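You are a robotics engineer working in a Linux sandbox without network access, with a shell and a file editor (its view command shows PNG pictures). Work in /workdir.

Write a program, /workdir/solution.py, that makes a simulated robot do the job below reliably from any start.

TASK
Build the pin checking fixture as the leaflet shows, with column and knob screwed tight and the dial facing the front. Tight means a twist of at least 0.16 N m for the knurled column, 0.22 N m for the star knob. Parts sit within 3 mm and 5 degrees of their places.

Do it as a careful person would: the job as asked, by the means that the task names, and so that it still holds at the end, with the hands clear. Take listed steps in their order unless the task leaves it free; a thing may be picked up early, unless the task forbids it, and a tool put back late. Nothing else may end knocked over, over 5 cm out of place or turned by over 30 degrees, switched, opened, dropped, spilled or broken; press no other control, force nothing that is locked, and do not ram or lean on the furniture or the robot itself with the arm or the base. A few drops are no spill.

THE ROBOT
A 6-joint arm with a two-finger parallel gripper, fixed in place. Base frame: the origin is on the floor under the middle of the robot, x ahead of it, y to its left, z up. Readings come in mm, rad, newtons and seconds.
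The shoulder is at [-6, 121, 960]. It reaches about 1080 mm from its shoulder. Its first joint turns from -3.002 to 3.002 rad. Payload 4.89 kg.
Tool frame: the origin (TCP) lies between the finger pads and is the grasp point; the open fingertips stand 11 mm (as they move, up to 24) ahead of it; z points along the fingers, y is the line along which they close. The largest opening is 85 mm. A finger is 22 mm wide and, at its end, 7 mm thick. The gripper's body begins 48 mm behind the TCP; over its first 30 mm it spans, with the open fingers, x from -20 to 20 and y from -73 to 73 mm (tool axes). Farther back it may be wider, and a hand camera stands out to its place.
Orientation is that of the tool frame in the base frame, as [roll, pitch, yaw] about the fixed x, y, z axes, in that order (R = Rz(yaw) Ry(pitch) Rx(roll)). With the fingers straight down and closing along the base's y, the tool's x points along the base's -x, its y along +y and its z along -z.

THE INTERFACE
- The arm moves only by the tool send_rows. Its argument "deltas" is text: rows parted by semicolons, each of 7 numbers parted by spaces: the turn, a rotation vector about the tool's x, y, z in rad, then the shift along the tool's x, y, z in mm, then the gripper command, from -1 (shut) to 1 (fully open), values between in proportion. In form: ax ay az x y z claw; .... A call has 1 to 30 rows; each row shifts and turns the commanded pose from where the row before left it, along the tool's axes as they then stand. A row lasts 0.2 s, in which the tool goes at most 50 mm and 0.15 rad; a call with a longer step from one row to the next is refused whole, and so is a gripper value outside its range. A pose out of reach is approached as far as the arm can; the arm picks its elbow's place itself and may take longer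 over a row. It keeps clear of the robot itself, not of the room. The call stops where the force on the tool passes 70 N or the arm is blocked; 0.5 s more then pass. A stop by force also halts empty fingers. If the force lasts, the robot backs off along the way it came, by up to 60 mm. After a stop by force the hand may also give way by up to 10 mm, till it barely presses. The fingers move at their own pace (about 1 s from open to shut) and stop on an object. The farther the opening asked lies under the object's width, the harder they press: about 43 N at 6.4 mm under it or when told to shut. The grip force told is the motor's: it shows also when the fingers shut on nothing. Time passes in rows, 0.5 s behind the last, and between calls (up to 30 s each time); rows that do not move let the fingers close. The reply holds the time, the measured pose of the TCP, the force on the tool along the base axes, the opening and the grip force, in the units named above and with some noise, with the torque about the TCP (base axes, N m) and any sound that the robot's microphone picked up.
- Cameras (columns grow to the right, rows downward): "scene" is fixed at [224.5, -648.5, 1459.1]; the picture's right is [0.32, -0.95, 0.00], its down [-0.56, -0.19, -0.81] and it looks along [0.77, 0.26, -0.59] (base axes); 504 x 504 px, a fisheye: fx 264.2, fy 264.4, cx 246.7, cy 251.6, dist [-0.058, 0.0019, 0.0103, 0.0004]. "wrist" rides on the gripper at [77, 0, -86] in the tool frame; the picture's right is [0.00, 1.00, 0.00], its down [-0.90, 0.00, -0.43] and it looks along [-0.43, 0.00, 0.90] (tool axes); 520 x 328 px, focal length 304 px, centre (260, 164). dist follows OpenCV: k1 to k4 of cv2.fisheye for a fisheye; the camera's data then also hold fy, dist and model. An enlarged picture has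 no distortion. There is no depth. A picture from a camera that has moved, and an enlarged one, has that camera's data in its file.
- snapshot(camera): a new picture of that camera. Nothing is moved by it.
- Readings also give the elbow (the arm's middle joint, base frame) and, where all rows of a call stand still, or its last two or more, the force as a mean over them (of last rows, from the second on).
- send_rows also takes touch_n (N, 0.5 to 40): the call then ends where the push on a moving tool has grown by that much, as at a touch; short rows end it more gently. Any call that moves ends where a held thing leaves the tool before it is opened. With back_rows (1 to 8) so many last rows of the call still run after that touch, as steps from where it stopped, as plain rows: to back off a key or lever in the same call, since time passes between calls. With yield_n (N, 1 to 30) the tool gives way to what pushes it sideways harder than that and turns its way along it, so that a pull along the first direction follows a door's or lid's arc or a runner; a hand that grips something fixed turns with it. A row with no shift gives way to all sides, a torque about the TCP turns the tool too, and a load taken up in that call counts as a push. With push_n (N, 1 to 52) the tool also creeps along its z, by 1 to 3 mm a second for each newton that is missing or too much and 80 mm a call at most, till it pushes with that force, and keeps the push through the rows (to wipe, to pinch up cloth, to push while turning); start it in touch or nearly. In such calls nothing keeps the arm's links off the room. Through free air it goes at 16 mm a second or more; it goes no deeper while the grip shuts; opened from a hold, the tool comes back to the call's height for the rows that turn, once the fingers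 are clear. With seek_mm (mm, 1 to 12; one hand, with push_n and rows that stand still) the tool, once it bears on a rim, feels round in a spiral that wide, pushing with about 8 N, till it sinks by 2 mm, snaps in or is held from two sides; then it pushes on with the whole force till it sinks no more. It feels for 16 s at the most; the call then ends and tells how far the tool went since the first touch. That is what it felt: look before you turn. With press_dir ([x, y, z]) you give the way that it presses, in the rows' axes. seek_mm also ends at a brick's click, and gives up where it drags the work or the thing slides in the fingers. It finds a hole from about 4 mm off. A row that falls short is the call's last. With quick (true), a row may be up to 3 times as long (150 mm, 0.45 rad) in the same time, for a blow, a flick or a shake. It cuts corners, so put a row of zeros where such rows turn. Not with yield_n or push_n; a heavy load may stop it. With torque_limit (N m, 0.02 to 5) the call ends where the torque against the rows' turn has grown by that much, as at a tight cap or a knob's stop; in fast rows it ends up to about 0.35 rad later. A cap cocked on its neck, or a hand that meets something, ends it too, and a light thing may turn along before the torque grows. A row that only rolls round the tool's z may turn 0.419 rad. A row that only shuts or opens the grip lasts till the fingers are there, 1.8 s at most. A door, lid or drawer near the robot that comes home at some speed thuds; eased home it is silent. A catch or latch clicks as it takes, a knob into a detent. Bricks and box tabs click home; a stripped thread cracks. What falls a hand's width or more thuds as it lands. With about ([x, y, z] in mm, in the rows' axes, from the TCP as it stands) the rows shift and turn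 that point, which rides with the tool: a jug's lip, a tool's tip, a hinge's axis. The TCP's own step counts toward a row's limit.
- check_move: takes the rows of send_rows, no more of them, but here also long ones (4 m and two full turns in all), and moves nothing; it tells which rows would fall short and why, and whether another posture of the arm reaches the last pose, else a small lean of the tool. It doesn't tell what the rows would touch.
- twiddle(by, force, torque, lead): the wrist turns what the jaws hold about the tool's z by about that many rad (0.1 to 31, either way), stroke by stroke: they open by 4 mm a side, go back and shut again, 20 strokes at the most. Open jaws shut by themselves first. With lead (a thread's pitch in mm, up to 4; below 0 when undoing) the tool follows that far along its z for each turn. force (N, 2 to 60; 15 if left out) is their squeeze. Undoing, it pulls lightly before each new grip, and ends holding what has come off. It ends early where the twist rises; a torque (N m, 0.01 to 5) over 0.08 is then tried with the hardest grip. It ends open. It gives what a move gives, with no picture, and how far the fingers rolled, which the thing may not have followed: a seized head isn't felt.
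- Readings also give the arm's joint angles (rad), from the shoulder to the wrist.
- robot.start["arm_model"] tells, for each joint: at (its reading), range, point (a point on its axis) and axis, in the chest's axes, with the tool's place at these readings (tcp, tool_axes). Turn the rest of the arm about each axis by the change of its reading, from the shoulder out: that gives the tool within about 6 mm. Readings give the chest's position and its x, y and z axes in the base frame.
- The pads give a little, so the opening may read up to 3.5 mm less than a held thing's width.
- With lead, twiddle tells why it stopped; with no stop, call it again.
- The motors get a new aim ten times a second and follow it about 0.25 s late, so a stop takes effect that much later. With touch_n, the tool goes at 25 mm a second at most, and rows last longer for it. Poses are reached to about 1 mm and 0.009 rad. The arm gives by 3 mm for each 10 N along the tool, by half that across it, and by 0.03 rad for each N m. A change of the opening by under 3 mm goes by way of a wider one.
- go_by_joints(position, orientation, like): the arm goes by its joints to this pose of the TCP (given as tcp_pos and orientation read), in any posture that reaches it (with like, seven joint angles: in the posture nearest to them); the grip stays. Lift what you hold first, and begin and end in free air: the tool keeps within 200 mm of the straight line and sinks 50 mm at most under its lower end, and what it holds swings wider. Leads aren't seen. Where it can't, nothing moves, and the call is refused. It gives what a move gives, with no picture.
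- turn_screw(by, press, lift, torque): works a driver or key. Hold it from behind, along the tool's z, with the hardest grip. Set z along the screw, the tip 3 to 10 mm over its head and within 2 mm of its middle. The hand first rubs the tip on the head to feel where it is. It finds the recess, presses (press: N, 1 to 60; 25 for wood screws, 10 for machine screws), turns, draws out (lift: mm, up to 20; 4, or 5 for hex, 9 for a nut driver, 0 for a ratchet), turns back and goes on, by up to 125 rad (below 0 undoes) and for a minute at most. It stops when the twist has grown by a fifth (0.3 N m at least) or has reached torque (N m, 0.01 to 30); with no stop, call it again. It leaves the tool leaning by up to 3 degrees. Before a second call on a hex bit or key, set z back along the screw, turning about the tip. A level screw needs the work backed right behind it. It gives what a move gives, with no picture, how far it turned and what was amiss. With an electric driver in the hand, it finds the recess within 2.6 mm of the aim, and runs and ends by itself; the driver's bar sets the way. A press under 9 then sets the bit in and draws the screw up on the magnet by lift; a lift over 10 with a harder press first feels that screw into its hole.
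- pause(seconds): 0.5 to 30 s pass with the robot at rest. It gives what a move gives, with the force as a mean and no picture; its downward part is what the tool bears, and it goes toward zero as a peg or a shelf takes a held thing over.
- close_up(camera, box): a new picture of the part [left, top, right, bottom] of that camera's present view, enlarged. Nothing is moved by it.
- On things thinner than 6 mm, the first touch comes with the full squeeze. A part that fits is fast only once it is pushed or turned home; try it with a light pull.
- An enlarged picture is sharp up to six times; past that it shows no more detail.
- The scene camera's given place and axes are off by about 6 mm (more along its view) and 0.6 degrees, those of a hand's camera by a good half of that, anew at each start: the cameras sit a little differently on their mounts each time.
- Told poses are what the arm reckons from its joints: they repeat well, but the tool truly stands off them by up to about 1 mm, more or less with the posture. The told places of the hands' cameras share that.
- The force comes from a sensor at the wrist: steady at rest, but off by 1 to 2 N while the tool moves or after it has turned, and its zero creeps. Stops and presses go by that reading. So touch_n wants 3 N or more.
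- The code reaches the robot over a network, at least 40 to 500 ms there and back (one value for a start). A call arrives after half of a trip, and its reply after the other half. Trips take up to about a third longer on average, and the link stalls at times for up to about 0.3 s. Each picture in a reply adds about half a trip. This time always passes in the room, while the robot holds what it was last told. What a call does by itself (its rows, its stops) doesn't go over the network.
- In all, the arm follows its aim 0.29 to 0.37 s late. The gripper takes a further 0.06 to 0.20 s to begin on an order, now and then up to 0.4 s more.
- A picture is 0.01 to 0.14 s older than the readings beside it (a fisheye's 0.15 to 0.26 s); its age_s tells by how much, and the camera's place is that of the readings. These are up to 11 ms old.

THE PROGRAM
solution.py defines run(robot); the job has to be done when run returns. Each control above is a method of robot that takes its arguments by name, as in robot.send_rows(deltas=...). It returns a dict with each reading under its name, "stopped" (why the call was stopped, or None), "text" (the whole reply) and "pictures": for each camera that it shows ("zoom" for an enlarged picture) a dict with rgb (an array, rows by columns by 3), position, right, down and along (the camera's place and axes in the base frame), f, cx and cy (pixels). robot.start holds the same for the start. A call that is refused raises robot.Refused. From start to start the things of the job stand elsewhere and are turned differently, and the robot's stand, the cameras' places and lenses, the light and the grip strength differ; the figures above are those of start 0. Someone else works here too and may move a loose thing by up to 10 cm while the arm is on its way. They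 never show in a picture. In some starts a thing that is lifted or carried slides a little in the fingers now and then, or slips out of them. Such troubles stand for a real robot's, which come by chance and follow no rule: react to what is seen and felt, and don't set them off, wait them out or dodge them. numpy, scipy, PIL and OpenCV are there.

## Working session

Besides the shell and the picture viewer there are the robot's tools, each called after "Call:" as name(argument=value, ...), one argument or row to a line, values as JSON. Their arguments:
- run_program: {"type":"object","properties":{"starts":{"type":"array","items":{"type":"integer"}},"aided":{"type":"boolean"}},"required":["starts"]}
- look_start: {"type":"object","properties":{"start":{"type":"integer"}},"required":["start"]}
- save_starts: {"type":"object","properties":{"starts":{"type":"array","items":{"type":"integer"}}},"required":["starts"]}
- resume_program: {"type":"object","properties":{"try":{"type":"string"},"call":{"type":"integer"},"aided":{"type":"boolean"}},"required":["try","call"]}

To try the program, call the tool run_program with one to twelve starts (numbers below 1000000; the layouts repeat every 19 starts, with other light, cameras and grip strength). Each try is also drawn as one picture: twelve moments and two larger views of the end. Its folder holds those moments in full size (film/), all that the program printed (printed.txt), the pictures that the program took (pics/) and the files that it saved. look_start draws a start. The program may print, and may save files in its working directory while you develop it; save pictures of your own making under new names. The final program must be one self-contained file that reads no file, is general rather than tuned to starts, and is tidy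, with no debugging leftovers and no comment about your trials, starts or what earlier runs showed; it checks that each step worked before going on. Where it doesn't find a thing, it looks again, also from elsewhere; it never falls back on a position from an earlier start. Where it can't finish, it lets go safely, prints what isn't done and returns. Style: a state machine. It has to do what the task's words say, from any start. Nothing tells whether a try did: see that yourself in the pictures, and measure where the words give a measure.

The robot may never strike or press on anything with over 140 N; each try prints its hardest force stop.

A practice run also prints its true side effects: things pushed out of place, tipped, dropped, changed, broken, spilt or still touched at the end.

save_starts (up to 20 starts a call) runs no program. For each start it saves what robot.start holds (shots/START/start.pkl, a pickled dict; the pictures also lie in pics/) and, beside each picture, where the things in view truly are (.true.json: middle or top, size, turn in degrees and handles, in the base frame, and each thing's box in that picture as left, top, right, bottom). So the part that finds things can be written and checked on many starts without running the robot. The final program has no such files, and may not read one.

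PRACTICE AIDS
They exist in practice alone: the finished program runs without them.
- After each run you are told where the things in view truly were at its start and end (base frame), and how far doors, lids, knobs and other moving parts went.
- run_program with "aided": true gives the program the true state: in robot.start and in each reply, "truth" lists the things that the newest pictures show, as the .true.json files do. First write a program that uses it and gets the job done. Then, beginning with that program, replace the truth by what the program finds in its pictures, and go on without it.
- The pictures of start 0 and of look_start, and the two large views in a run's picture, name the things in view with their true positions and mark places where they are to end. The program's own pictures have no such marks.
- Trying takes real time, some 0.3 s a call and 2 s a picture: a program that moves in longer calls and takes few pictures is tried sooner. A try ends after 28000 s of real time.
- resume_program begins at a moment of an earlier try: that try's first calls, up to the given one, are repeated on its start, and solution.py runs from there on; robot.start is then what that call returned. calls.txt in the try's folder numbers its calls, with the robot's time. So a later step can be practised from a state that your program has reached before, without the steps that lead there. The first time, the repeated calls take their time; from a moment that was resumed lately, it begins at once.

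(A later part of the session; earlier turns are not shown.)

```bash
cd /workdir; cat src/d_world.py src/e_arm.py
```

```text
# ---------------------------------------------------------------- what lies where

class World:
    """The things on the bench, and how they are found in pictures."""

    def __init__(self):
        def thing(name, kind, seat=None):
            return Thing(name, KINDS[kind], seat)

        self.base, self.block, self.cradle, self.leaflet = (thing(n, n) for n in ('base', 'block', 'cradle', 'leaflet'))
        self.parts = [
            thing('left vee block', 'vee', shift(-17, -38, 18)),
            thing('right vee block', 'vee', shift(17, -38, 18)),
            thing('end stop', 'stop', shift(-32.5, -38, 11.5)),
            thing('reference pin', 'pin', shift(0, -38, 45.3) @ turn(y=QUARTER)),
            thing('knurled column', 'column', shift(0, 20, 24)),
            thing('guide rod', 'rod', shift(0, 52, 8)),
            thing('height sleeve', 'sleeve', shift(0, 20, 54)),
            thing('gauge arm', 'arm', shift(0, 6.8, 74)),
            thing('thick washer', 'washer', shift(0, 20, 88)),
            thing('star knob', 'knob', shift(0, 20, 97)),
            thing('brass bush', 'bush', shift(0, -38, 76)),
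            thing('dial gauge', 'dial', shift(0, -38, 129.3)),
        ]
        self.named = {part.name: part for part in self.parts}
        for name, host, mouth in (('gauge arm', 'guide rod', (0, 0, 85)), ('brass bush', 'gauge arm', (0, -45, 14)),
                                  ('dial gauge', 'brass bush', (0, 0, 22))):
            self.named[name].host, self.named[name].mouth = self.named[host], mouth
        self.things = [self.base, self.block, self.cradle, self.leaflet] + self.parts
        for name, holder, place in (('guide rod', self.block, shift(-80, 0, 6)),
                                    ('reference pin', self.cradle, shift(z=23.4) @ turn(y=QUARTER))):
            self.named[name].carrier, self.named[name].place = holder, place
        self.grid = np.stack(np.meshgrid(np.arange(200, 1200, 5.0), np.arange(-500, 900, 5.0), [BENCH],
                                         indexing='ij'), -1)[:, :, 0]
        self.bare = np.zeros(self.grid.shape[:2], bool)
        self.on_bench, self.clutter = np.ones_like(self.bare), np.zeros_like(self.bare)
        self.border = None

    def bodies(self, *without):
        return [thing.body for thing in self.things if thing.pose is not None and thing not in without]

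    def sightings(self, views, paint, height=0.0):
        """For each cell of the grid, raised to a height over the bench: how many of the views show a paint there."""
        return sum((view.shows(pixels) & view.read(view.paints[paint], pixels)).astype(np.float32)
                   for view in views for pixels in [view.project(self.grid + height * UP)])

    def map_bench(self, views):
        """Notes where the views show bare bench; the bench's border is drawn round that."""
        self.bare |= self.sightings(views, 'bare') > 0
        solid = cv2.morphologyEx(self.bare.view(np.uint8), cv2.MORPH_OPEN, np.ones((7, 7)))
        _, labels, stats, _ = cv2.connectedComponentsWithStats(solid)
        top = labels == 1 + stats[1:, cv2.CC_STAT_AREA].argmax()
        self.border = cv2.convexHull(self.grid[top][:, :2].astype(np.float32))

    def inside_border(self, point):
        """How far a point lies inside the bench's border."""
        return cv2.pointPolygonTest(self.border, (float(point[0]), float(point[1])), True)

    def gap(self, points, enough, without):
        """The least distance of the points from the known things, or `enough` if it is more than that."""
        low, high = points.min(0), points.max(0)
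        gap = enough
        for shape, pose in self.bodies(*without):
            middle = apply(pose, shape.middle)
            if norm(middle - np.clip(middle, low, high)) < shape.radius + enough:
                gap = min(gap, shape.gap(apply(inverse(pose), points), enough))
        return gap

    def cells(self, points):
        places = np.round((points[..., :2] - self.grid[0, 0, :2]) / 5).astype(int)
        return tuple(np.moveaxis(np.clip(places, 0, np.array(self.bare.shape) - 1), -1, 0))

    def footprints(self, bodies):
        mask = np.zeros(self.bare.shape, np.uint8)
        for shape, pose in bodies:
            cv2.fillConvexPoly(mask, cv2.convexHull(np.c_[self.cells(apply(pose, shape.points))[::-1]].astype(np.int32)), 1)
        return mask

    def mark_clutter(self):
        """Notes the patches of the bench that are neither bare nor beside a known thing."""
        top = np.zeros(self.bare.shape, np.uint8)
        cv2.fillConvexPoly(top, np.c_[self.cells(self.border[:, 0])[::-1]].astype(np.int32), 1)
        self.on_bench = top.view(bool)
        explained = cv2.dilate(self.footprints(self.bodies()), np.ones((5, 5))).view(bool)
        rest = self.on_bench & ~self.bare & ~explained
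        self.clutter = cv2.morphologyEx(rest.view(np.uint8), cv2.MORPH_OPEN, np.ones((4, 4))).view(bool)

    def risk(self, points):
        """A cost for points that hang low over clutter, whose height isn't known."""
        heights = points[self.clutter[self.cells(points)], 2]
        return 6 * max(0.0, 1 - (heights.min() - BENCH) / 130) if len(heights) else 0.0

    def free_spots(self, part):
        """A few roomy places on the bench, within easy reach and not where the part is."""
        free = self.on_bench & ~self.clutter & ~self.footprints(self.bodies()).view(bool)
        room = 5 * cv2.distanceTransform(free.view(np.uint8), cv2.DIST_L2, 5)
        radius = np.hypot(self.grid[..., 0] - SHOULDER[0], self.grid[..., 1])
        score = np.minimum(room, 130) - np.maximum(abs(radius - 570) - 90, 0) / 2
        score[room < part.kind.shape.radius + 15] = -math.inf
        spots = []
        while len(spots) < 3 and score.max() > -math.inf:
            spots.append(self.grid[np.unravel_index(score.argmax(), score.shape)])
            score[np.linalg.norm(self.grid - spots[-1], axis=2) < 70] = -math.inf
        return spots

    def share_hidden(self, thing, eye):
        points = apply(thing.pose, thing.kind.shape.cloud[::9])
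        hidden = np.zeros(len(points), bool)
        for shape, pose in self.bodies(thing):
            hidden |= shape.covers(apply(inverse(pose), points), apply(inverse(pose), eye), 0)
        return hidden.mean()

    def riders(self, thing):
        return [part for part in self.parts if part.carrier is thing]

    def fit(self, thing, views, spread, pose=None):
        """Fits a thing, with all that rides on it, to the views: near a pose, or near where it is thought to be."""
        pose = thing.pose if pose is None else pose
        riders = self.riders(thing)
        return max((match(thing.kind.shape, start, views, self.bodies(thing, *riders), spread,
                          riders=[(rider.kind.shape, start @ rider.place) for rider in riders])
                    for start in [pose] + [pose @ double for double in thing.kind.doubles]),
                   key=lambda found: found.support)

    def heights_along(self, view, pixel, thing):
        """The heights of the flat tops, near a pixel's ray, on which the thing could rest."""
        heights = {BENCH}
        for shape, pose in self.bodies(thing, self.leaflet) if thing.kind.grips else ():
            for top in {round(apply(pose, piece)[:, 2].max()) for piece in shape.groups[0] if shape.radius > 50}:
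                if shape.distance(apply(inverse(pose), [view.at_height(pixel, top + 8)]))[0] < 25:
                    heights.add(top)
        return heights

    def lookalikes(self, thing):
        """The middles of the other things of the same paint."""
        return [other.middle for other in self.things
                if other is not thing and other.pose is not None and other.kind.paint == thing.kind.paint]

    def could_rest(self, thing, pose):
        """Whether the thing would be borne there, without lying inside another."""
        cloud = apply(pose, thing.kind.shape.cloud)
        foot = np.r_[apply(pose, thing.kind.shape.middle)[:2], cloud[:, 2].min()]
        borne = foot[2] < BENCH + 3 and self.inside_border(foot) > -10
        for shape, other in self.bodies(thing, *self.riders(thing)):
            local = inverse(other)
            if (shape.distance(apply(local, cloud)) < -4).mean() > 0.08:
                return False
            borne |= shape.distance(apply(local, [foot]))[0] < 3
        return borne

    def judge(self, thing, pose, views, spread):
        """Fits the thing near a pose; the match's support is lessened where the paint is wrong."""
        others = self.bodies(thing)
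        found = self.fit(thing, views, spread, pose)
        if found.support > 0.4:
            enough = 0.25 if thing.kind.paint == 'steel' else 0.55
            found.support *= min(1.0, paint_share(thing.kind, found.pose, views, others) / enough)
        return found

    def candidates(self, thing, views, rests):
        """Poses that the thing's paint suggests in the views, the likeliest first."""
        found = []
        others, taken = self.bodies(thing), self.lookalikes(thing)
        for view in views:
            explained = view.covered(others)
            empty = view.paints['bare'] | explained & ~view.detail
            for blob in blobs(view, thing.kind.paint, explained):
                pixel = np.argwhere(blob).mean(0)[::-1]
                spot = view.at_height(pixel, BENCH + 10)
                if self.inside_border(spot) < -40 or any(
                        norm(view.project(middle) - pixel) < 6 * view.focal / norm(spot - view.eye) for middle in taken):
                    continue
                for rest, height in itertools.product(rests, self.heights_along(view, pixel, thing)):
                    found += guesses(thing.kind, rest, height, view, blob, empty)
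        return [pose for _, pose in sorted(found, key=lambda f: -f[0])]

    def doubt(self, thing, pose):
        """How much a find counts less: for each time that it misled, and for lying in what was clutter before.
        It doesn't count at all where a thing like it is known to be."""
        middle = apply(pose, thing.kind.shape.middle)
        if any(norm(middle - taken) < 10 for taken in self.lookalikes(thing)):
            return 1.0
        cluttered = thing.last_rest is not None and self.clutter[self.cells(middle[None])][0]
        return 0.2 * (cluttered + sum(norm(middle - lead) < 8 for lead in thing.false_leads))

    def search(self, thing, views, rests):
        """Looks for a thing anywhere in the views, and notes its pose if it is there."""
        shape, best, tried = thing.kind.shape, Match(None), []
        spread = level(4 + shape.radius / 7, 9)
        for pose in [thing.last_rest] * (thing.last_rest is not None) + self.candidates(thing, views, rests):
            marks = apply(pose, [shape.low, shape.high])
            if any(abs(marks - old).max() < 4 for old in tried):
                continue
            tried.append(marks)
            found = self.judge(thing, pose, views, spread)
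            found.support -= self.doubt(thing, found.pose)
            if found.support > best.support and found.seen > 0.35:
                if pose is thing.last_rest or self.could_rest(thing, found.pose):
                    best = found
            if best.support > 0.9 or len(tried) >= 24:
                break
        if best.support > 0.6:
            thing.pose = best.pose
        return best

    def settled(self, thing, pose):
        """The pose laid flat, if it is near one of the thing's ways to rest."""
        kind = thing.kind
        up = pose[2, :3]
        for rest in kind.rests:
            level_up = rest[2, :3]
            if kind.sides == 0 and abs(level_up[2]) < 0.5:
                level_up = up * [1, 1, 0]
            for sign in (1, -1):
                if angle_between(up, sign * level_up) < 12 * DEGREE:
                    axis = np.cross(level_up * sign, up)
                    vector = axis / max(norm(axis), 1e-9) * angle_between(up, sign * level_up)
                    return pose @ shift(*kind.shape.middle) @ turn(*vector) @ shift(*-kind.shape.middle)
        return None

    def discover(self, thing, views, centre, reach, count):
        """Looks for a part, however it lies, within reach of a point; `count` poses are tried at each lead."""
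        space = Space(thing.kind, views, self.bodies(thing), centre, reach)
        space.costs[~self.on_bench[self.cells(space.points)]] = space.WORST
        best = Match(None)
        for point in space.leads():
            for pose in space.poses(point, count):
                found = self.fit(thing, views, (3, 3, 3, 0.1, 0.1, 0.1), pose)
                found = self.fit(thing, views, (1.5, 1.5, 1.5, 0.05, 0.05, 0.05), found.pose)
                found.support -= self.doubt(thing, found.pose)
                if found.support > best.support and found.seen > 0.35:
                    best = found
        return best

    def search_each(self, thing, views):
        """Like search, but by single views: for use while the views don't agree yet."""
        found = max((self.search(thing, [view], thing.kind.rests[:1]) for view in views),
                    key=lambda f: f.support * f.seen)
        thing.pose = found.pose if found.support > 0.5 else None

    def find_leaflet(self, views):
        """Finds the leaflet by its leaning front, which faces the robot: white, with bare bench before its foot."""
        foot, _, ridge = self.leaflet.kind.shape.points[:3]
        ends = [foot - [0, 12, 0], *(foot + np.outer(np.linspace(0.1, 0.8, 8) ** 2, ridge - foot))]
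        layers = [self.sightings(views, 'white', z) - 3 * self.sightings(views, 'bare', z) for _, _, z in ends]
        layers[0] *= -1
        best, pose = -math.inf, None
        for angle in np.arange(-135, -44, 2) * DEGREE:
            score = 0
            for end, layer in zip(ends, layers):
                line = apply(turn(z=angle), np.linspace(end, end * [-1, 1, 1], 85))
                kernel = np.zeros((101, 101), np.float32)
                kernel[tuple(np.round(line[:, :2] / 5 + 50).astype(int).T)] = 1
                score += cv2.filter2D(layer, -1, kernel / kernel.sum(), borderType=cv2.BORDER_CONSTANT)
            if score.max() > best:
                best, pose = score.max(), shift(*self.grid[np.unravel_index(score.argmax(), score.shape)]) @ turn(z=angle)
        found = self.fit(self.leaflet, views, level(20, 3), pose)
        self.leaflet.pose = found.pose if found.support > 0.3 else None

    def find_all(self, views):
        self.find_leaflet(views)
        for thing in sorted(self.things, key=lambda t: (t.kind.paint == 'steel', -t.kind.shape.radius)):
            if thing.place is None and thing is not self.leaflet:
                self.search(thing, views, thing.kind.rests[:1])
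        self.mark_clutter()

    def refresh(self, views, wanted):
        """Follows up the things that have been moved, and looks for those that are missing."""
        for thing in self.things:
            if thing.carrier is not None or thing is self.leaflet:
                continue
            if thing.pose is not None:
                showing = [view for view in views if view.shows(view.project(thing.middle), 20)]
                found = self.judge(thing, thing.pose, showing, level(4, 5))
                if thing is wanted and found.support > 0.55:
                    thing.pose = found.pose
                if found.support > 0.55 or found.seen < 0.5:
                    continue
                if thing is wanted or any(view.paints['bare'][view.silhouette(thing.kind.shape.pieces, thing.pose)].mean() > 0.4
                                          for view in showing):
                    thing.lose()
            if thing.pose is None:
                self.search(thing, views, thing.kind.rests if thing is wanted else thing.kind.rests[:1])

    def neighbours(self, part):
        """The (gap, part) pairs of the other loose parts within a hand's room of a part, the nearest first."""
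        cloud = apply(part.pose, part.kind.shape.cloud)
        gaps = [(other.kind.shape.gap(apply(inverse(other.pose), cloud), 40), other) for other in self.parts
                if other is not part and other.carrier is None and other.pose is not None]
        return sorted((pair for pair in gaps if pair[0] < 40), key=lambda pair: pair[0])

    def play(self, part):
        """The level shift by which the part's host stands off its own seat, where the two meet."""
        if not part.host:
            return np.zeros(3)
        return (apply(part.host.pose, part.mouth) - apply(self.base.pose @ part.host.seat, part.mouth)) * [1, 1, 0]

    def engaged(self, part):
        """Whether the part is on or in its place, though not necessarily home."""
        offset = part.pose[:3, 3] - (self.base.pose @ part.seat)[:3, 3]
        return norm(offset[:2]) < 5 and offset[2] < max(part.kind.entry - 4, 2)

    def misfit(self, part, pose):
        """How far a pose is from the part's seat: in mm beside and above it, and in degrees."""
        kind, seat = part.kind, self.base.pose @ part.seat
        offset = inverse(seat) @ pose
        angle = math.acos(min(1.0, abs(offset[2, 2]) if kind is KINDS['pin'] else offset[2, 2]))
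        if kind.sides in (1, 2):
            angle = math.hypot(angle, wrap(heading(offset) * kind.sides) / kind.sides)
        way = np.subtract(*(apply(p, kind.mark or kind.shape.middle) for p in (pose, seat)))
        return norm(way[:2]), abs(way[2]), angle / DEGREE

    def measure(self, part, views):
        """Fits a part that was left in the fixture; where it was left, or stuck higher up."""
        best = Match(part.pose)
        for height in range(0, int(part.kind.entry) + 4, 6):
            found = self.fit(part, views, (2.5, 2.5, 3.5, 0.04, 0.04, 0.15), shift(z=height) @ part.pose)
            if not height or found.support > best.support + 0.1 and found.seen > 0.35:
                best = found
            if best.support > 0.7:
                break
        return best


# ---------------------------------------------------------------- the arm

SHOULDER = np.array([60.0, 0.0, 960.0])
UPPER_ARM, FOREARM, WRIST_OFFSET, WRIST_LINK, HAND_LENGTH = 425.0, 392.0, 134.0, 100.0, 242.0
OPEN = 85
LEAST_TURN = 0.009


def bearing_of(point):
    return math.atan2(point[1] - SHOULDER[1], point[0] - SHOULDER[0])


class Trouble(Exception):
    """A step didn't go as planned."""


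class Posture:
    """How the arm stands, with its elbow up, for a pose of the tool."""

    def __init__(self, pose):
        self.pose = pose
        pointing = pose[:3, 2]
        self.wrist = pose[:3, 3] - HAND_LENGTH * pointing
        x, y, _ = self.wrist - SHOULDER
        self.swing = math.atan2(y, x) - math.asin(min(1.0, WRIST_OFFSET / math.hypot(x, y)))
        self.outward = np.array([math.cos(self.swing), math.sin(self.swing), 0])
        self.sideways = np.array([-math.sin(self.swing), math.cos(self.swing), 0])
        along_link = self.sideways @ pose[:3, :2]
        self.roll = math.atan2(along_link[0], along_link[1])
        link = pose[:3, :2] @ [-math.cos(self.roll), math.sin(self.roll)]
        self.knuckle = self.wrist - WRIST_LINK * link
        out, up = (self.knuckle - SHOULDER) @ self.outward, self.knuckle[2] - SHOULDER[2]
        self.span = max(math.hypot(out, up), 1.0)
        cosine = (UPPER_ARM ** 2 + self.span ** 2 - FOREARM ** 2) / (2 * UPPER_ARM * self.span)
        self.shoulder_angle = math.atan2(out, up) - math.acos(np.clip(cosine, -1, 1))

    @property
    def slack(self):
        """About how many mm the tool is inside what the arm reaches without coming near the robot's body."""
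        farthest_back = np.interp(self.swing, [0.1, 0.25], [-0.62, -0.3])
        return min(806 - self.span, self.span - 153, (self.shoulder_angle - farthest_back) * 300)

    @property
    def reachable(self):
        return self.slack > 0 and abs(self.roll) < 2.98

    @property
    def links(self):
        """Centres of balls, 60 mm in radius, that hold the wrist and the forearm."""
        elbow = SHOULDER + UPPER_ARM * (math.sin(self.shoulder_angle) * self.outward + math.cos(self.shoulder_angle) * UP)
        forearm = np.linspace(self.knuckle - WRIST_OFFSET * self.sideways, elbow, 6)
        return np.vstack([self.wrist, self.wrist + 50 * self.pose[:3, 2], self.knuckle, forearm])

    @property
    def polar(self):
        """The TCP's bearing, radius and height, the tool's lean outward and sideways, and its roll."""
        x, y, _ = self.pose[:3, 3] - SHOULDER
        bearing = math.atan2(y, x)
        lean = (turn(z=-bearing) @ self.pose)[:2, 2]
        return np.array([bearing, math.hypot(x, y), self.pose[2, 3], *lean, self.roll])

    @classmethod
    def at(cls, polar):
        bearing, radius, height, outward, sideways, roll = polar
        lean = math.hypot(outward, sideways)
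        tip = np.array([sideways, -outward]) * math.asin(lean) / max(lean, 1e-9)
        pose = shift(*SHOULDER[:2]) @ turn(z=bearing) @ shift(radius, 0, height) @ turn(*tip) @ DOWN
        return cls(pose @ turn(z=roll - cls(pose).roll))


def steps_between(start, end, length, angle=0.13):
    """Poses along the straight way from start to end, at most a length and an angle apart."""
    way, vector = end[:3, 3] - start[:3, 3], turn_vector(inverse(start) @ end)
    count = max(1, math.ceil(norm(way) / length), math.ceil(norm(vector) / angle))
    return [shift(*way * k / count) @ start @ turn(*vector * k / count) for k in range(1, count + 1)]


class Arm:
    """The robot's controls, by poses in the base frame, and its newest readings."""

    def __init__(self, robot):
        self.robot = robot
        self.opening = OPEN
        self.note(robot.start)

    def note(self, reply):
        self.reply = reply
        self.pose = shift(*reply['tcp_pos'])
        self.pose[:3, :3] = Rotation.from_euler('xyz', reply['orientation']).as_matrix()
        self.width = reply['width']
        return reply

    @property
    def height(self):
        return self.pose[2, 3]

    @property
    def twist(self):
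        """The torque against a turn of the tool about its z."""
        return -float(self.pose[:3, 2] @ self.reply['wrist_torque'])

    def follow(self, poses, rests=1, **options):
        """Goes through the poses, a row for each, and returns why it was stopped, if it was.
        The robot rounds each row's numbers, so the next row makes up for that."""
        aim, rows = self.pose, []
        for pose in poses + poses[-1:] * rests:
            step = inverse(aim) @ pose
            vector, way = turn_vector(step).round(3), step[:3, 3].round(1)
            aim = aim @ shift(*way) @ turn(*vector)
            rows.append(' '.join(f'{value:.3f}' for value in (*vector, *way, 2 * self.opening / OPEN - 1)))
        for first in range(0, len(rows), 30):
            if self.note(self.robot.send_rows(deltas=';'.join(rows[first:first + 30]), **options))['stopped']:
                break
        return self.reply['stopped']

    def glide(self, goal, pace=20, tip=(0, 0, 0), **options):
        """Goes straight to a pose, at `pace` mm a row. The arm moves in whole mm and in whole least turns along
        the base's axes; of such moves, that one is taken which brings the tool's point `tip` nearest its place."""
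        vector = np.round(turn_vector(goal @ inverse(self.pose)) / LEAST_TURN) * LEAST_TURN
        turned = shift(*self.pose[:3, 3]) @ turn(*vector) @ shift(*-self.pose[:3, 3]) @ self.pose
        end = shift(*np.round(apply(goal, tip) - apply(turned, tip))) @ turned
        return self.follow(steps_between(self.pose, end, pace), **options)

    def move_by(self, way, pace, **options):
        return self.glide(shift(*way) @ self.pose, pace, **options)

    def miss(self, goal):
        """How far the tool is from a pose, in mm, with each degree counted as one more."""
        return norm(goal[:3, 3] - self.pose[:3, 3]) + norm(turn_vector(inverse(goal) @ self.pose)) / DEGREE

    def set_opening(self, opening, rests=0):
        self.opening = float(np.clip(opening, 0, OPEN))
        self.follow([self.pose], rests)
```

```bash
cd /workdir; cat src/f_plan.py; cat z_dev.py build.sh
```

```text
# ---------------------------------------------------------------- planning

CRUISE = BENCH + 175    # on longer ways, the hand and its load stay above this


@dataclass
class Plan:
    """How a part is to be held and where it is to go."""
    hold: np.ndarray        # the tool's pose in the part's frame
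    width: float
    opening: float          # of the fingers on the way in
    goal: np.ndarray        # the part's pose there: in the base's frame if it is to be fitted
    fitting: bool


@functools.lru_cache(maxsize=None)
def hand_cloud(width):
    return np.vstack([shape.cloud for shape in hand(width)])


@functools.lru_cache(maxsize=None)
def holds(kind):
    """All poses of the tool in a part's frame at which the pads bear on it; with the width and a cost of each."""
    found = []
    for rank, grip in enumerate(kind.grips):
        patch, reach = np.insert(grip.patch, 1, 0, axis=1), finger_reach(grip.width)
        usual = None
        for lean, slide, less in itertools.product(all_round(24), (0, -4, 4, -8, 8), (0, -3, 1.5, 3, 5, 7.5, 11, 16, 22)):
            tool = turn(y=lean) @ shift(slide, 0, grip.depth - less - reach)
            x, _, z = apply(inverse(tool), patch).T
            bearing = np.clip((reach - z - 1.5) / 3, 0, 1) @ ((abs(x) < 10) & (z > reach - 34))
            usual = usual or bearing
            if bearing >= 0.2 * usual:
                cost = 2 * rank + 10 * max(0.0, 1 - bearing / usual) + abs(slide) / 4 + abs(less) / 6
                found += [(frame @ tool, grip.width, cost) for frame in grip.frames]
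    return [np.array(column) for column in zip(*found)]


def lean_of(tools):
    return np.arccos(np.clip(-tools[..., 2, 2], -1, 1))


def backed_off(tool, shape, pose):
    """The pose of the tool, drawn back along its z, at which the fingertips are well clear of a body."""
    nearest = apply(inverse(tool) @ pose, shape.points)[:, 2].min()
    return tool @ shift(z=min(-70.0, nearest - 55))


class Planner:
    """Chooses holds, places, viewpoints and ways that keep clear of all things on the bench."""

    def __init__(self, world, camera):
        self.world, self.camera = world, camera

    def crowding(self, tool, opening, without=(), load=None, least=0.5, wanted=6.0):
        """A cost that grows as the hand nears anything; infinite where it would touch, or can't get there."""
        posture = Posture(tool)
        if not posture.reachable:
            return math.inf
        cloud = apply(tool, hand_cloud(round(opening)))
        if cloud[:, 2].min() < BENCH + 0.9 or posture.links[:, 2].min() < BENCH + 110:
            return math.inf
        if load:
            cloud = np.vstack([cloud, apply(tool @ load.place, load.kind.shape.cloud)])
            without = (*without, load)
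        gap = min(self.world.gap(cloud, wanted, without), self.world.gap(posture.links, 60 + wanted, without) - 60)
        if gap < least:
            return math.inf
        return 10 * (1 - gap / wanted) ** 2 + self.world.risk(cloud) + 3 * max(0.0, 1 - posture.slack / 25)

    def way_in(self, part, pose, tool, width, openings, least, wanted):
        """The cost of bringing the hand round a part at a pose (or away from it), and the best opening for that."""
        shape = part.kind.shape
        cost = self.crowding(tool, width, [part], None, least, wanted)
        if cost == math.inf or shape.gap(apply(inverse(pose) @ tool, hand_cloud(round(width + 3))), 1) < 0.4:
            return math.inf, None
        back = backed_off(tool, shape, pose)
        choices = []
        for opening in openings:
            way = [tool, tool @ shift(z=-15), tool @ shift(z=-35), back]
            worst = max(self.crowding(pose, opening, [part], None, least, wanted) for pose in way)
            choices.append((worst + len(choices), opening))
            if choices[-1][0] < len(choices):
                break
        worst, opening = min(choices)
        return max(cost, worst), opening

    def plan(self, part, goals, lean, least):
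        """The best way to bring a part to one of the (cost, pose) goals, with the hand leaning there by at most
        `lean` degrees: hold, width, opening and goal. `least` is the room that the hand needs where it picks."""
        tools, widths, costs = holds(part.kind)
        picking = lean_of(part.pose @ tools)
        placing = np.array([lean_of(pose @ tools) for _, pose in goals])
        priors = costs + 6 * picking + 12 * placing + np.array([cost for cost, _ in goals])[:, None]
        priors[(placing > lean * DEGREE) | (picking > 62 * DEGREE)] = math.inf
        picks, places, best, lowest = {}, {}, None, math.inf
        order = np.argsort(priors, axis=None)[:np.isfinite(priors).sum()]
        for g, k in zip(*np.unravel_index(order, priors.shape)):
            if priors[g, k] >= lowest - 0.5 or len(picks) + len(places) > 5000:
                break
            if k not in picks:
                openings = [min(OPEN, widths[k] + more) for more in (16, 8)]
                picks[k] = self.way_in(part, part.pose, part.pose @ tools[k], widths[k], openings, least, 5)
            if priors[g, k] + picks[k][0] >= lowest:
                continue
            goal = goals[g][1]
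            key = (goal @ tools[k] * [100, 100, 100, 2]).round().astype(int).tobytes()
            if key not in places:
                places[key] = self.way_in(part, goal, goal @ tools[k], widths[k], [widths[k] + 7], 0.5, 2.5)[0]
                if not Posture(shift(z=part.kind.entry + 25) @ goal @ tools[k]).reachable:
                    places[key] = math.inf
            rolls = sum(max(0.0, abs(Posture(pose @ tools[k]).roll) - 1.5) for pose in (part.pose, goal))
            total = priors[g, k] + picks[k][0] + places[key] + rolls
            if total < lowest:
                best, lowest = (tools[k], widths[k], picks[k][1], goal), total
        return best

    def seats(self, part):
        """The (cost, pose) goals at which a part may be fitted. The dial can be turned once it is in."""
        seat = self.world.base.pose @ part.seat
        if part.kind is KINDS['dial']:
            return [(bool(angle) * 8 + abs(angle), seat @ turn(z=angle)) for angle in all_round(24)]
        twins = [shift(z=part.kind.drop) @ seat @ turn(z=angle) for angle in all_round(part.kind.sides or 24)]
        if part.kind is KINDS['pin']:
            return [(0, twin @ shift(z=0.4) @ flip) for twin in twins for flip in (np.eye(4), DOWN)]
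        return [(0, twin) for twin in twins]

    def plan_fitting(self, part):
        found = self.plan(part, self.seats(part), part.kind.lean, 2.0)
        return found and Plan(*found[:3], inverse(self.world.base.pose) @ found[3], True)

    def free_places(self, part):
        """For each way in which a part can rest, the usual one first: its (cost, pose) goals on free spots."""
        spots = self.world.free_spots(part)
        for rest in part.kind.rests if spots else ():
            middle = apply(rest, part.kind.shape.middle) * [1, 1, 0]
            yield [(k / 2, shift(*spot) @ turn(z=angle) @ shift(*-middle) @ rest)
                   for k, spot in enumerate(spots) for angle in all_round(8)]

    def plan_moving(self, part):
        for goals in self.free_places(part):
            found = self.plan(part, goals, 62, 0.5)
            if found:
                return Plan(*found, False)
        return None

    def plan_putting_away(self, part, width):
        """A plan that sets the held part down on a free spot: as it can rest, or else as it hangs."""
        hold, spins = inverse(part.place), [turn(z=angle) for angle in all_round(1 if part.kind.sides else 24)]
        for goals in self.free_places(part):
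            choices = [(cost + 12 * lean_of(pose @ spin @ hold), pose @ spin) for cost, pose in goals for spin in spins]
            for _, goal in sorted(choices, key=lambda choice: choice[0])[:48]:
                if lean_of(goal @ hold) < 70 * DEGREE and self.crowding(shift(z=3) @ goal @ hold, width + 7, [part]) < math.inf:
                    return Plan(hold, width, width + 7, goal, False)
        for spot in self.world.free_spots(part):
            goal = shift(*spot + 8 * UP) @ resting(part.kind.shape, shift(*-part.middle) @ part.pose)
            return Plan(hold, width, width + 7, goal, False)
        return None

    def vantage(self, thing, point, distance, azimuth, opening, load=None):
        """A pose of the tool from which the camera sees a point from a distance, if it can along an azimuth."""
        aim = apply(self.camera.mount, [0, 0, distance])
        options = sorted((2 * abs(offset) + abs(tilt) / 10, offset, tilt)
                         for offset in all_round(12) for tilt in (0, 12, -12, 24, 36))
        best, lowest = None, math.inf
        for cost, offset, tilt in options:
            if cost >= lowest:
                break
            tool = shift(*point) @ turn(z=azimuth + offset) @ turn(y=-tilt * DEGREE) @ DOWN @ shift(*-aim)
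            cost += self.crowding(tool, opening, load=load, least=10, wanted=25)
            if cost < lowest and thing and thing.pose is not None:
                cost += 6 * self.world.share_hidden(thing, (tool @ self.camera.mount)[:3, 3])
            if cost < lowest:
                best, lowest = tool, cost
        if best is None:
            raise Trouble('there is no place to look from')
        return best

    def route(self, start, goal, opening, load):
        """Poses that lead from start to goal, over the top of everything unless the way is short."""
        a, b = Posture(start).polar, Posture(goal).polar
        hang = 30 if load is None else max(30, np.linalg.norm(apply(load.place, load.kind.shape.points), axis=1).max())
        short = norm(start[:3, 3] - goal[:3, 3]) < 130 or min(a[2], b[2]) > CRUISE + hang
        ways = [[a, b]] if short else []
        for more, radius in ((0, 1200), (0, 680), (70, 680), (140, 560)):
            tops = [np.r_[p[:2], max(p[2], CRUISE + hang + more), p[3:]] for p in (a, b)]
            inner = [np.r_[p[0], min(p[1], radius), p[2:]] for p in tops]
            ways.append([a, tops[0], inner[0], inner[1], tops[1], b])
        best, lowest = None, math.inf
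        for way in ways:
            poses = self.along(way)
            cost = sum(min(50.0, self.crowding(pose, opening, load=load, wanted=15)) for pose in poses[:-1])
            if cost < lowest:
                best, lowest = poses, cost
            if cost < 8:
                break
        return [pose for pair in zip([start] + best[:-1], best[:-1] + [goal]) for pose in steps_between(*pair, 46, 0.145)]

    @staticmethod
    def within_reach(polar):
        """The pose at polar coordinates, drawn in or out to where the arm reaches."""
        polar = polar.copy()
        posture = Posture.at(polar)
        while posture.slack < 5 and abs(polar[1] - 560) > 8:
            polar[1] += 8 * np.sign(560 - polar[1])
            posture = Posture.at(polar)
        return posture.pose

    def along(self, way):
        """Poses between the polar corners of a way."""
        poses = []
        for a, b in zip(way, way[1:]):
            bearing, radius, height, outward, sideways, roll = b - a
            length = norm([bearing * max(a[1], b[1]), radius, height])
            count = math.ceil(max(length / 40, norm([abs(roll) + abs(bearing), 1.4 * outward, 1.4 * sideways]) / 0.135))
            poses += [self.within_reach(polar) for polar in np.linspace(a, b, count + 1)[1:]]
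        return poses or [Posture.at(way[-1]).pose]


# ---------------------------------------------------------------- development only
import pickle, time, traceback
np.set_printoptions(precision=2, suppress=True, linewidth=200)


class Recorder:
    def __init__(self, robot):
        self._robot, self.start, self.Refused = robot, robot.start, robot.Refused
        self.log = [('start', {}, self._lean(robot.start))]

    def _lean(self, reply):
        return {k: ({n: {a: b for a, b in p.items() if a != 'rgb'} for n, p in v.items()} if k == 'pictures' else v)
                for k, v in reply.items()}

    def __getattr__(self, name):
        def call(**kw):
            try:
                reply = getattr(self._robot, name)(**kw)
            except self.Refused as e:
                self.log.append((name, kw, {'refused': str(e)}))
                raise
            self.log.append((name, kw, self._lean(reply)))
            return reply
        return call


NAMES = {'base': 'fixture base', 'block': 'parts block', 'cradle': 'pin cradle', 'left vee block': 'vee block', 'right vee block': 'vee block'}


def brief(pose):
    return np.r_[pose[:3, 3], turn_vector(pose) / DEGREE]


def truth_pose(thing, t):
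    rest = thing.kind.rests[0]
    pts = apply(rest, thing.kind.shape.points)
    yaw = t['yaw'] * DEGREE
    return shift(*t['centre']) @ turn(z=yaw) @ shift(*-(pts.min(0) + pts.max(0)) / 2) @ rest


PATIENCE = 10
STATES = 'survey calibrate choose hunt locate prepare aim grip lift carry seat screw tighten release set_down verify inspect recover finish'.split()


def dump_state(job):
    w = job.world
    names = {id(t): t.name for t in w.things}
    return dict(things={t.name: (names.get(id(t.carrier)), t.place, (t.last_seen, getattr(t, 'last_rest', None)), list(t.false_leads)) for t in w.things},
                maps=(np.packbits(w.bare), np.packbits(w.on_bench), np.packbits(w.clutter), w.border), shaken=job.shaken,
                camera=(job.camera.correction, job.camera.bench_tint, job.camera.mount, job.camera.plain.focal, job.camera.plain.centre, job.camera.plain.size))


def load_state(job, state):
    w = job.world
    named = {t.name: t for t in w.things}
    for name, (carrier, place, last_seen, leads) in state['things'].items():
        t = named[name]
        t.carrier, t.place, (t.last_seen, t.last_rest), t.false_leads = named.get(carrier), place, last_seen, leads
    w.bare, w.on_bench, w.clutter = (np.unpackbits(m)[:w.bare.size].reshape(w.bare.shape).astype(bool) for m in state['maps'][:3])
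    w.border, job.shaken, job.calibrated = state['maps'][3], state['shaken'], True
    c = job.camera
    c.correction, c.bench_tint, c.mount, c.plain.focal, c.plain.centre, c.plain.size = state['camera']


RESUME = None
EXPERIMENT = None


class DevJob(Job):
    def __init__(self, robot):
        if RESUME:
            robot.start = dict(robot.pause(seconds=0.5), pictures=robot.snapshot(camera='wrist')['pictures'])
        super().__init__(robot)
        self.states = {}
        if RESUME:
            load_state(self, RESUME)
            self.survey = (lambda: EXPERIMENT(self)) if EXPERIMENT else (lambda: self.choose)
        for name in STATES:
            self.wrap(name, getattr(self, name))

    def wrap(self, name, state):
        def wrapped():
            return self.enter(state)
        wrapped.__name__ = name
        setattr(self, name, wrapped)

    def enter(self, state):
        print('>>', state.__name__, self.part.name if self.part else '', 'call', len(self.robot.log) - 1, 't=%.0f' % self.arm.reply['time'])
        if state.__name__ == 'choose':
            self.states[len(self.robot.log) - 1] = dump_state(self)
        if state.__name__ == 'release':
            self.at_release = self.arm.pose, self.part.place if self.load else None
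        result = state()
        if state.__name__ == 'verify' and self.at_release[1] is not None and self.part.pose is not None:
            tool, place = self.at_release
            true = inverse(tool) @ self.part.pose
            print('   IN-HAND error (tool frame)', true[:3, 3] - place[:3, 3], 'tilt %.1f' % (angle_between(true[:3, 2], place[:3, 2]) / DEGREE))
        if state.__name__ == 'calibrate':
            self.use_truth()
        if state.__name__ == 'prepare':
            p = self.plan
            print('   plan', self.part.name, 'FIT' if p.fitting else 'MOVE', 'w', p.width, 'open', p.opening, 'lean pick %.0f' % (lean_of(self.part.pose @ p.hold) / DEGREE),
                  'tips', apply(p.hold, [0, 0, finger_reach(p.width)]).round(1), 'goal', brief(p.goal).round(0))
        return result

    def use_truth(self):
        truth = {(t['name'], tuple(t['centre'])): t for _, _, r in self.robot.log for t in r.get('truth') or []}
        truth = list(truth.values())
        for thing in self.world.things if truth else ():
            if thing.carrier:
                continue
            if thing is self.world.leaflet:
                print('   leaflet', None if thing.pose is None else brief(thing.pose)[[0, 1, 5]], [t['centre'] for t in truth if t['name'] == 'leaflet'][:1])
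                continue
            c = [t for t in truth if t['name'] == NAMES.get(thing.name, thing.name)]
            if not c:
                print('   no truth for', thing.name)
                continue
            t = min(c, key=lambda t: norm(thing.middle - t['centre'])) if thing.pose is not None else c[0]
            truth.remove(t)
            if thing.pose is None or norm(thing.middle - t['centre']) > 6:
                print('   WRONG', thing.name, None if thing.pose is None else thing.middle, t['centre'])

    def trace(self, what, *more):
        arm, out = self.arm, []
        for m in more:
            if isinstance(m, Match):
                part = next((t for t in more if isinstance(t, Thing)), self.part)
                old = self.world.base.pose if what == 'base' else part.pose
                frame = arm.pose if what == 'load' else self.world.base.pose if what in ('verify', 'inspect') else np.eye(4)
                d = np.r_[frame[:3, :3].T @ (m.pose[:3, 3] - old[:3, 3]), frame[:3, :3].T @ turn_vector(m.pose @ inverse(old)) / DEGREE]
                out.append('s=%.2f seen=%.2f ' % (m.support, m.seen) + (str(brief(m.pose)[[0, 1, 2, 5]]) if what == 'base' else str(d)))
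            elif isinstance(m, np.ndarray) and m.ndim == 2:
                out.append('off %s F %s w %.1f %s' % (np.r_[arm.pose[:3, 3] - m[:3, 3], turn_vector(arm.pose @ inverse(m)) / DEGREE],
                                                   np.array(arm.reply.get('mean force', arm.reply['wrist_force'])), arm.width, (arm.reply['stopped'] or '').split('; the comm')[0].replace('the force on the tool changed by as much as was asked', 'touch')))
                extra = [l for l in arm.reply['text'].split('\n') if ':' not in l or l.split(':')[0] not in arm.reply]
                out.append(' '.join(extra)[:300] if what == 'twiddle' else '')
            else:
                out.append(m.name if isinstance(m, Thing) else str(m))
        if what == 'calibration':
            out.append(str(brief(self.camera.correction)))
        print('  ', what, *out)


def run(robot):
    import sys
    robot = Recorder(robot)
    job = DevJob(robot)
    out, sys.stdout = sys.stdout, open('trace.txt', 'w')
    try:
        job.run()
    except Exception:
        print(traceback.format_exc())
    finally:
        pickle.dump(robot.log, open('log.pkl', 'wb'))
        pickle.dump(job.states, open('states.pkl', 'wb'))
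        sys.stdout.close()
        sys.stdout = out
#!/bin/bash
# ./build.sh [dev]
cd /workdir
if [ "$1" = dev ]; then cat src/[a-y]_*.py z_dev.py > solution.py; else cat src/[a-y]_*.py | grep -v 'self\.trace(' > solution.py; fi
python -c "import ast;ast.parse(open('solution.py').read())"
```

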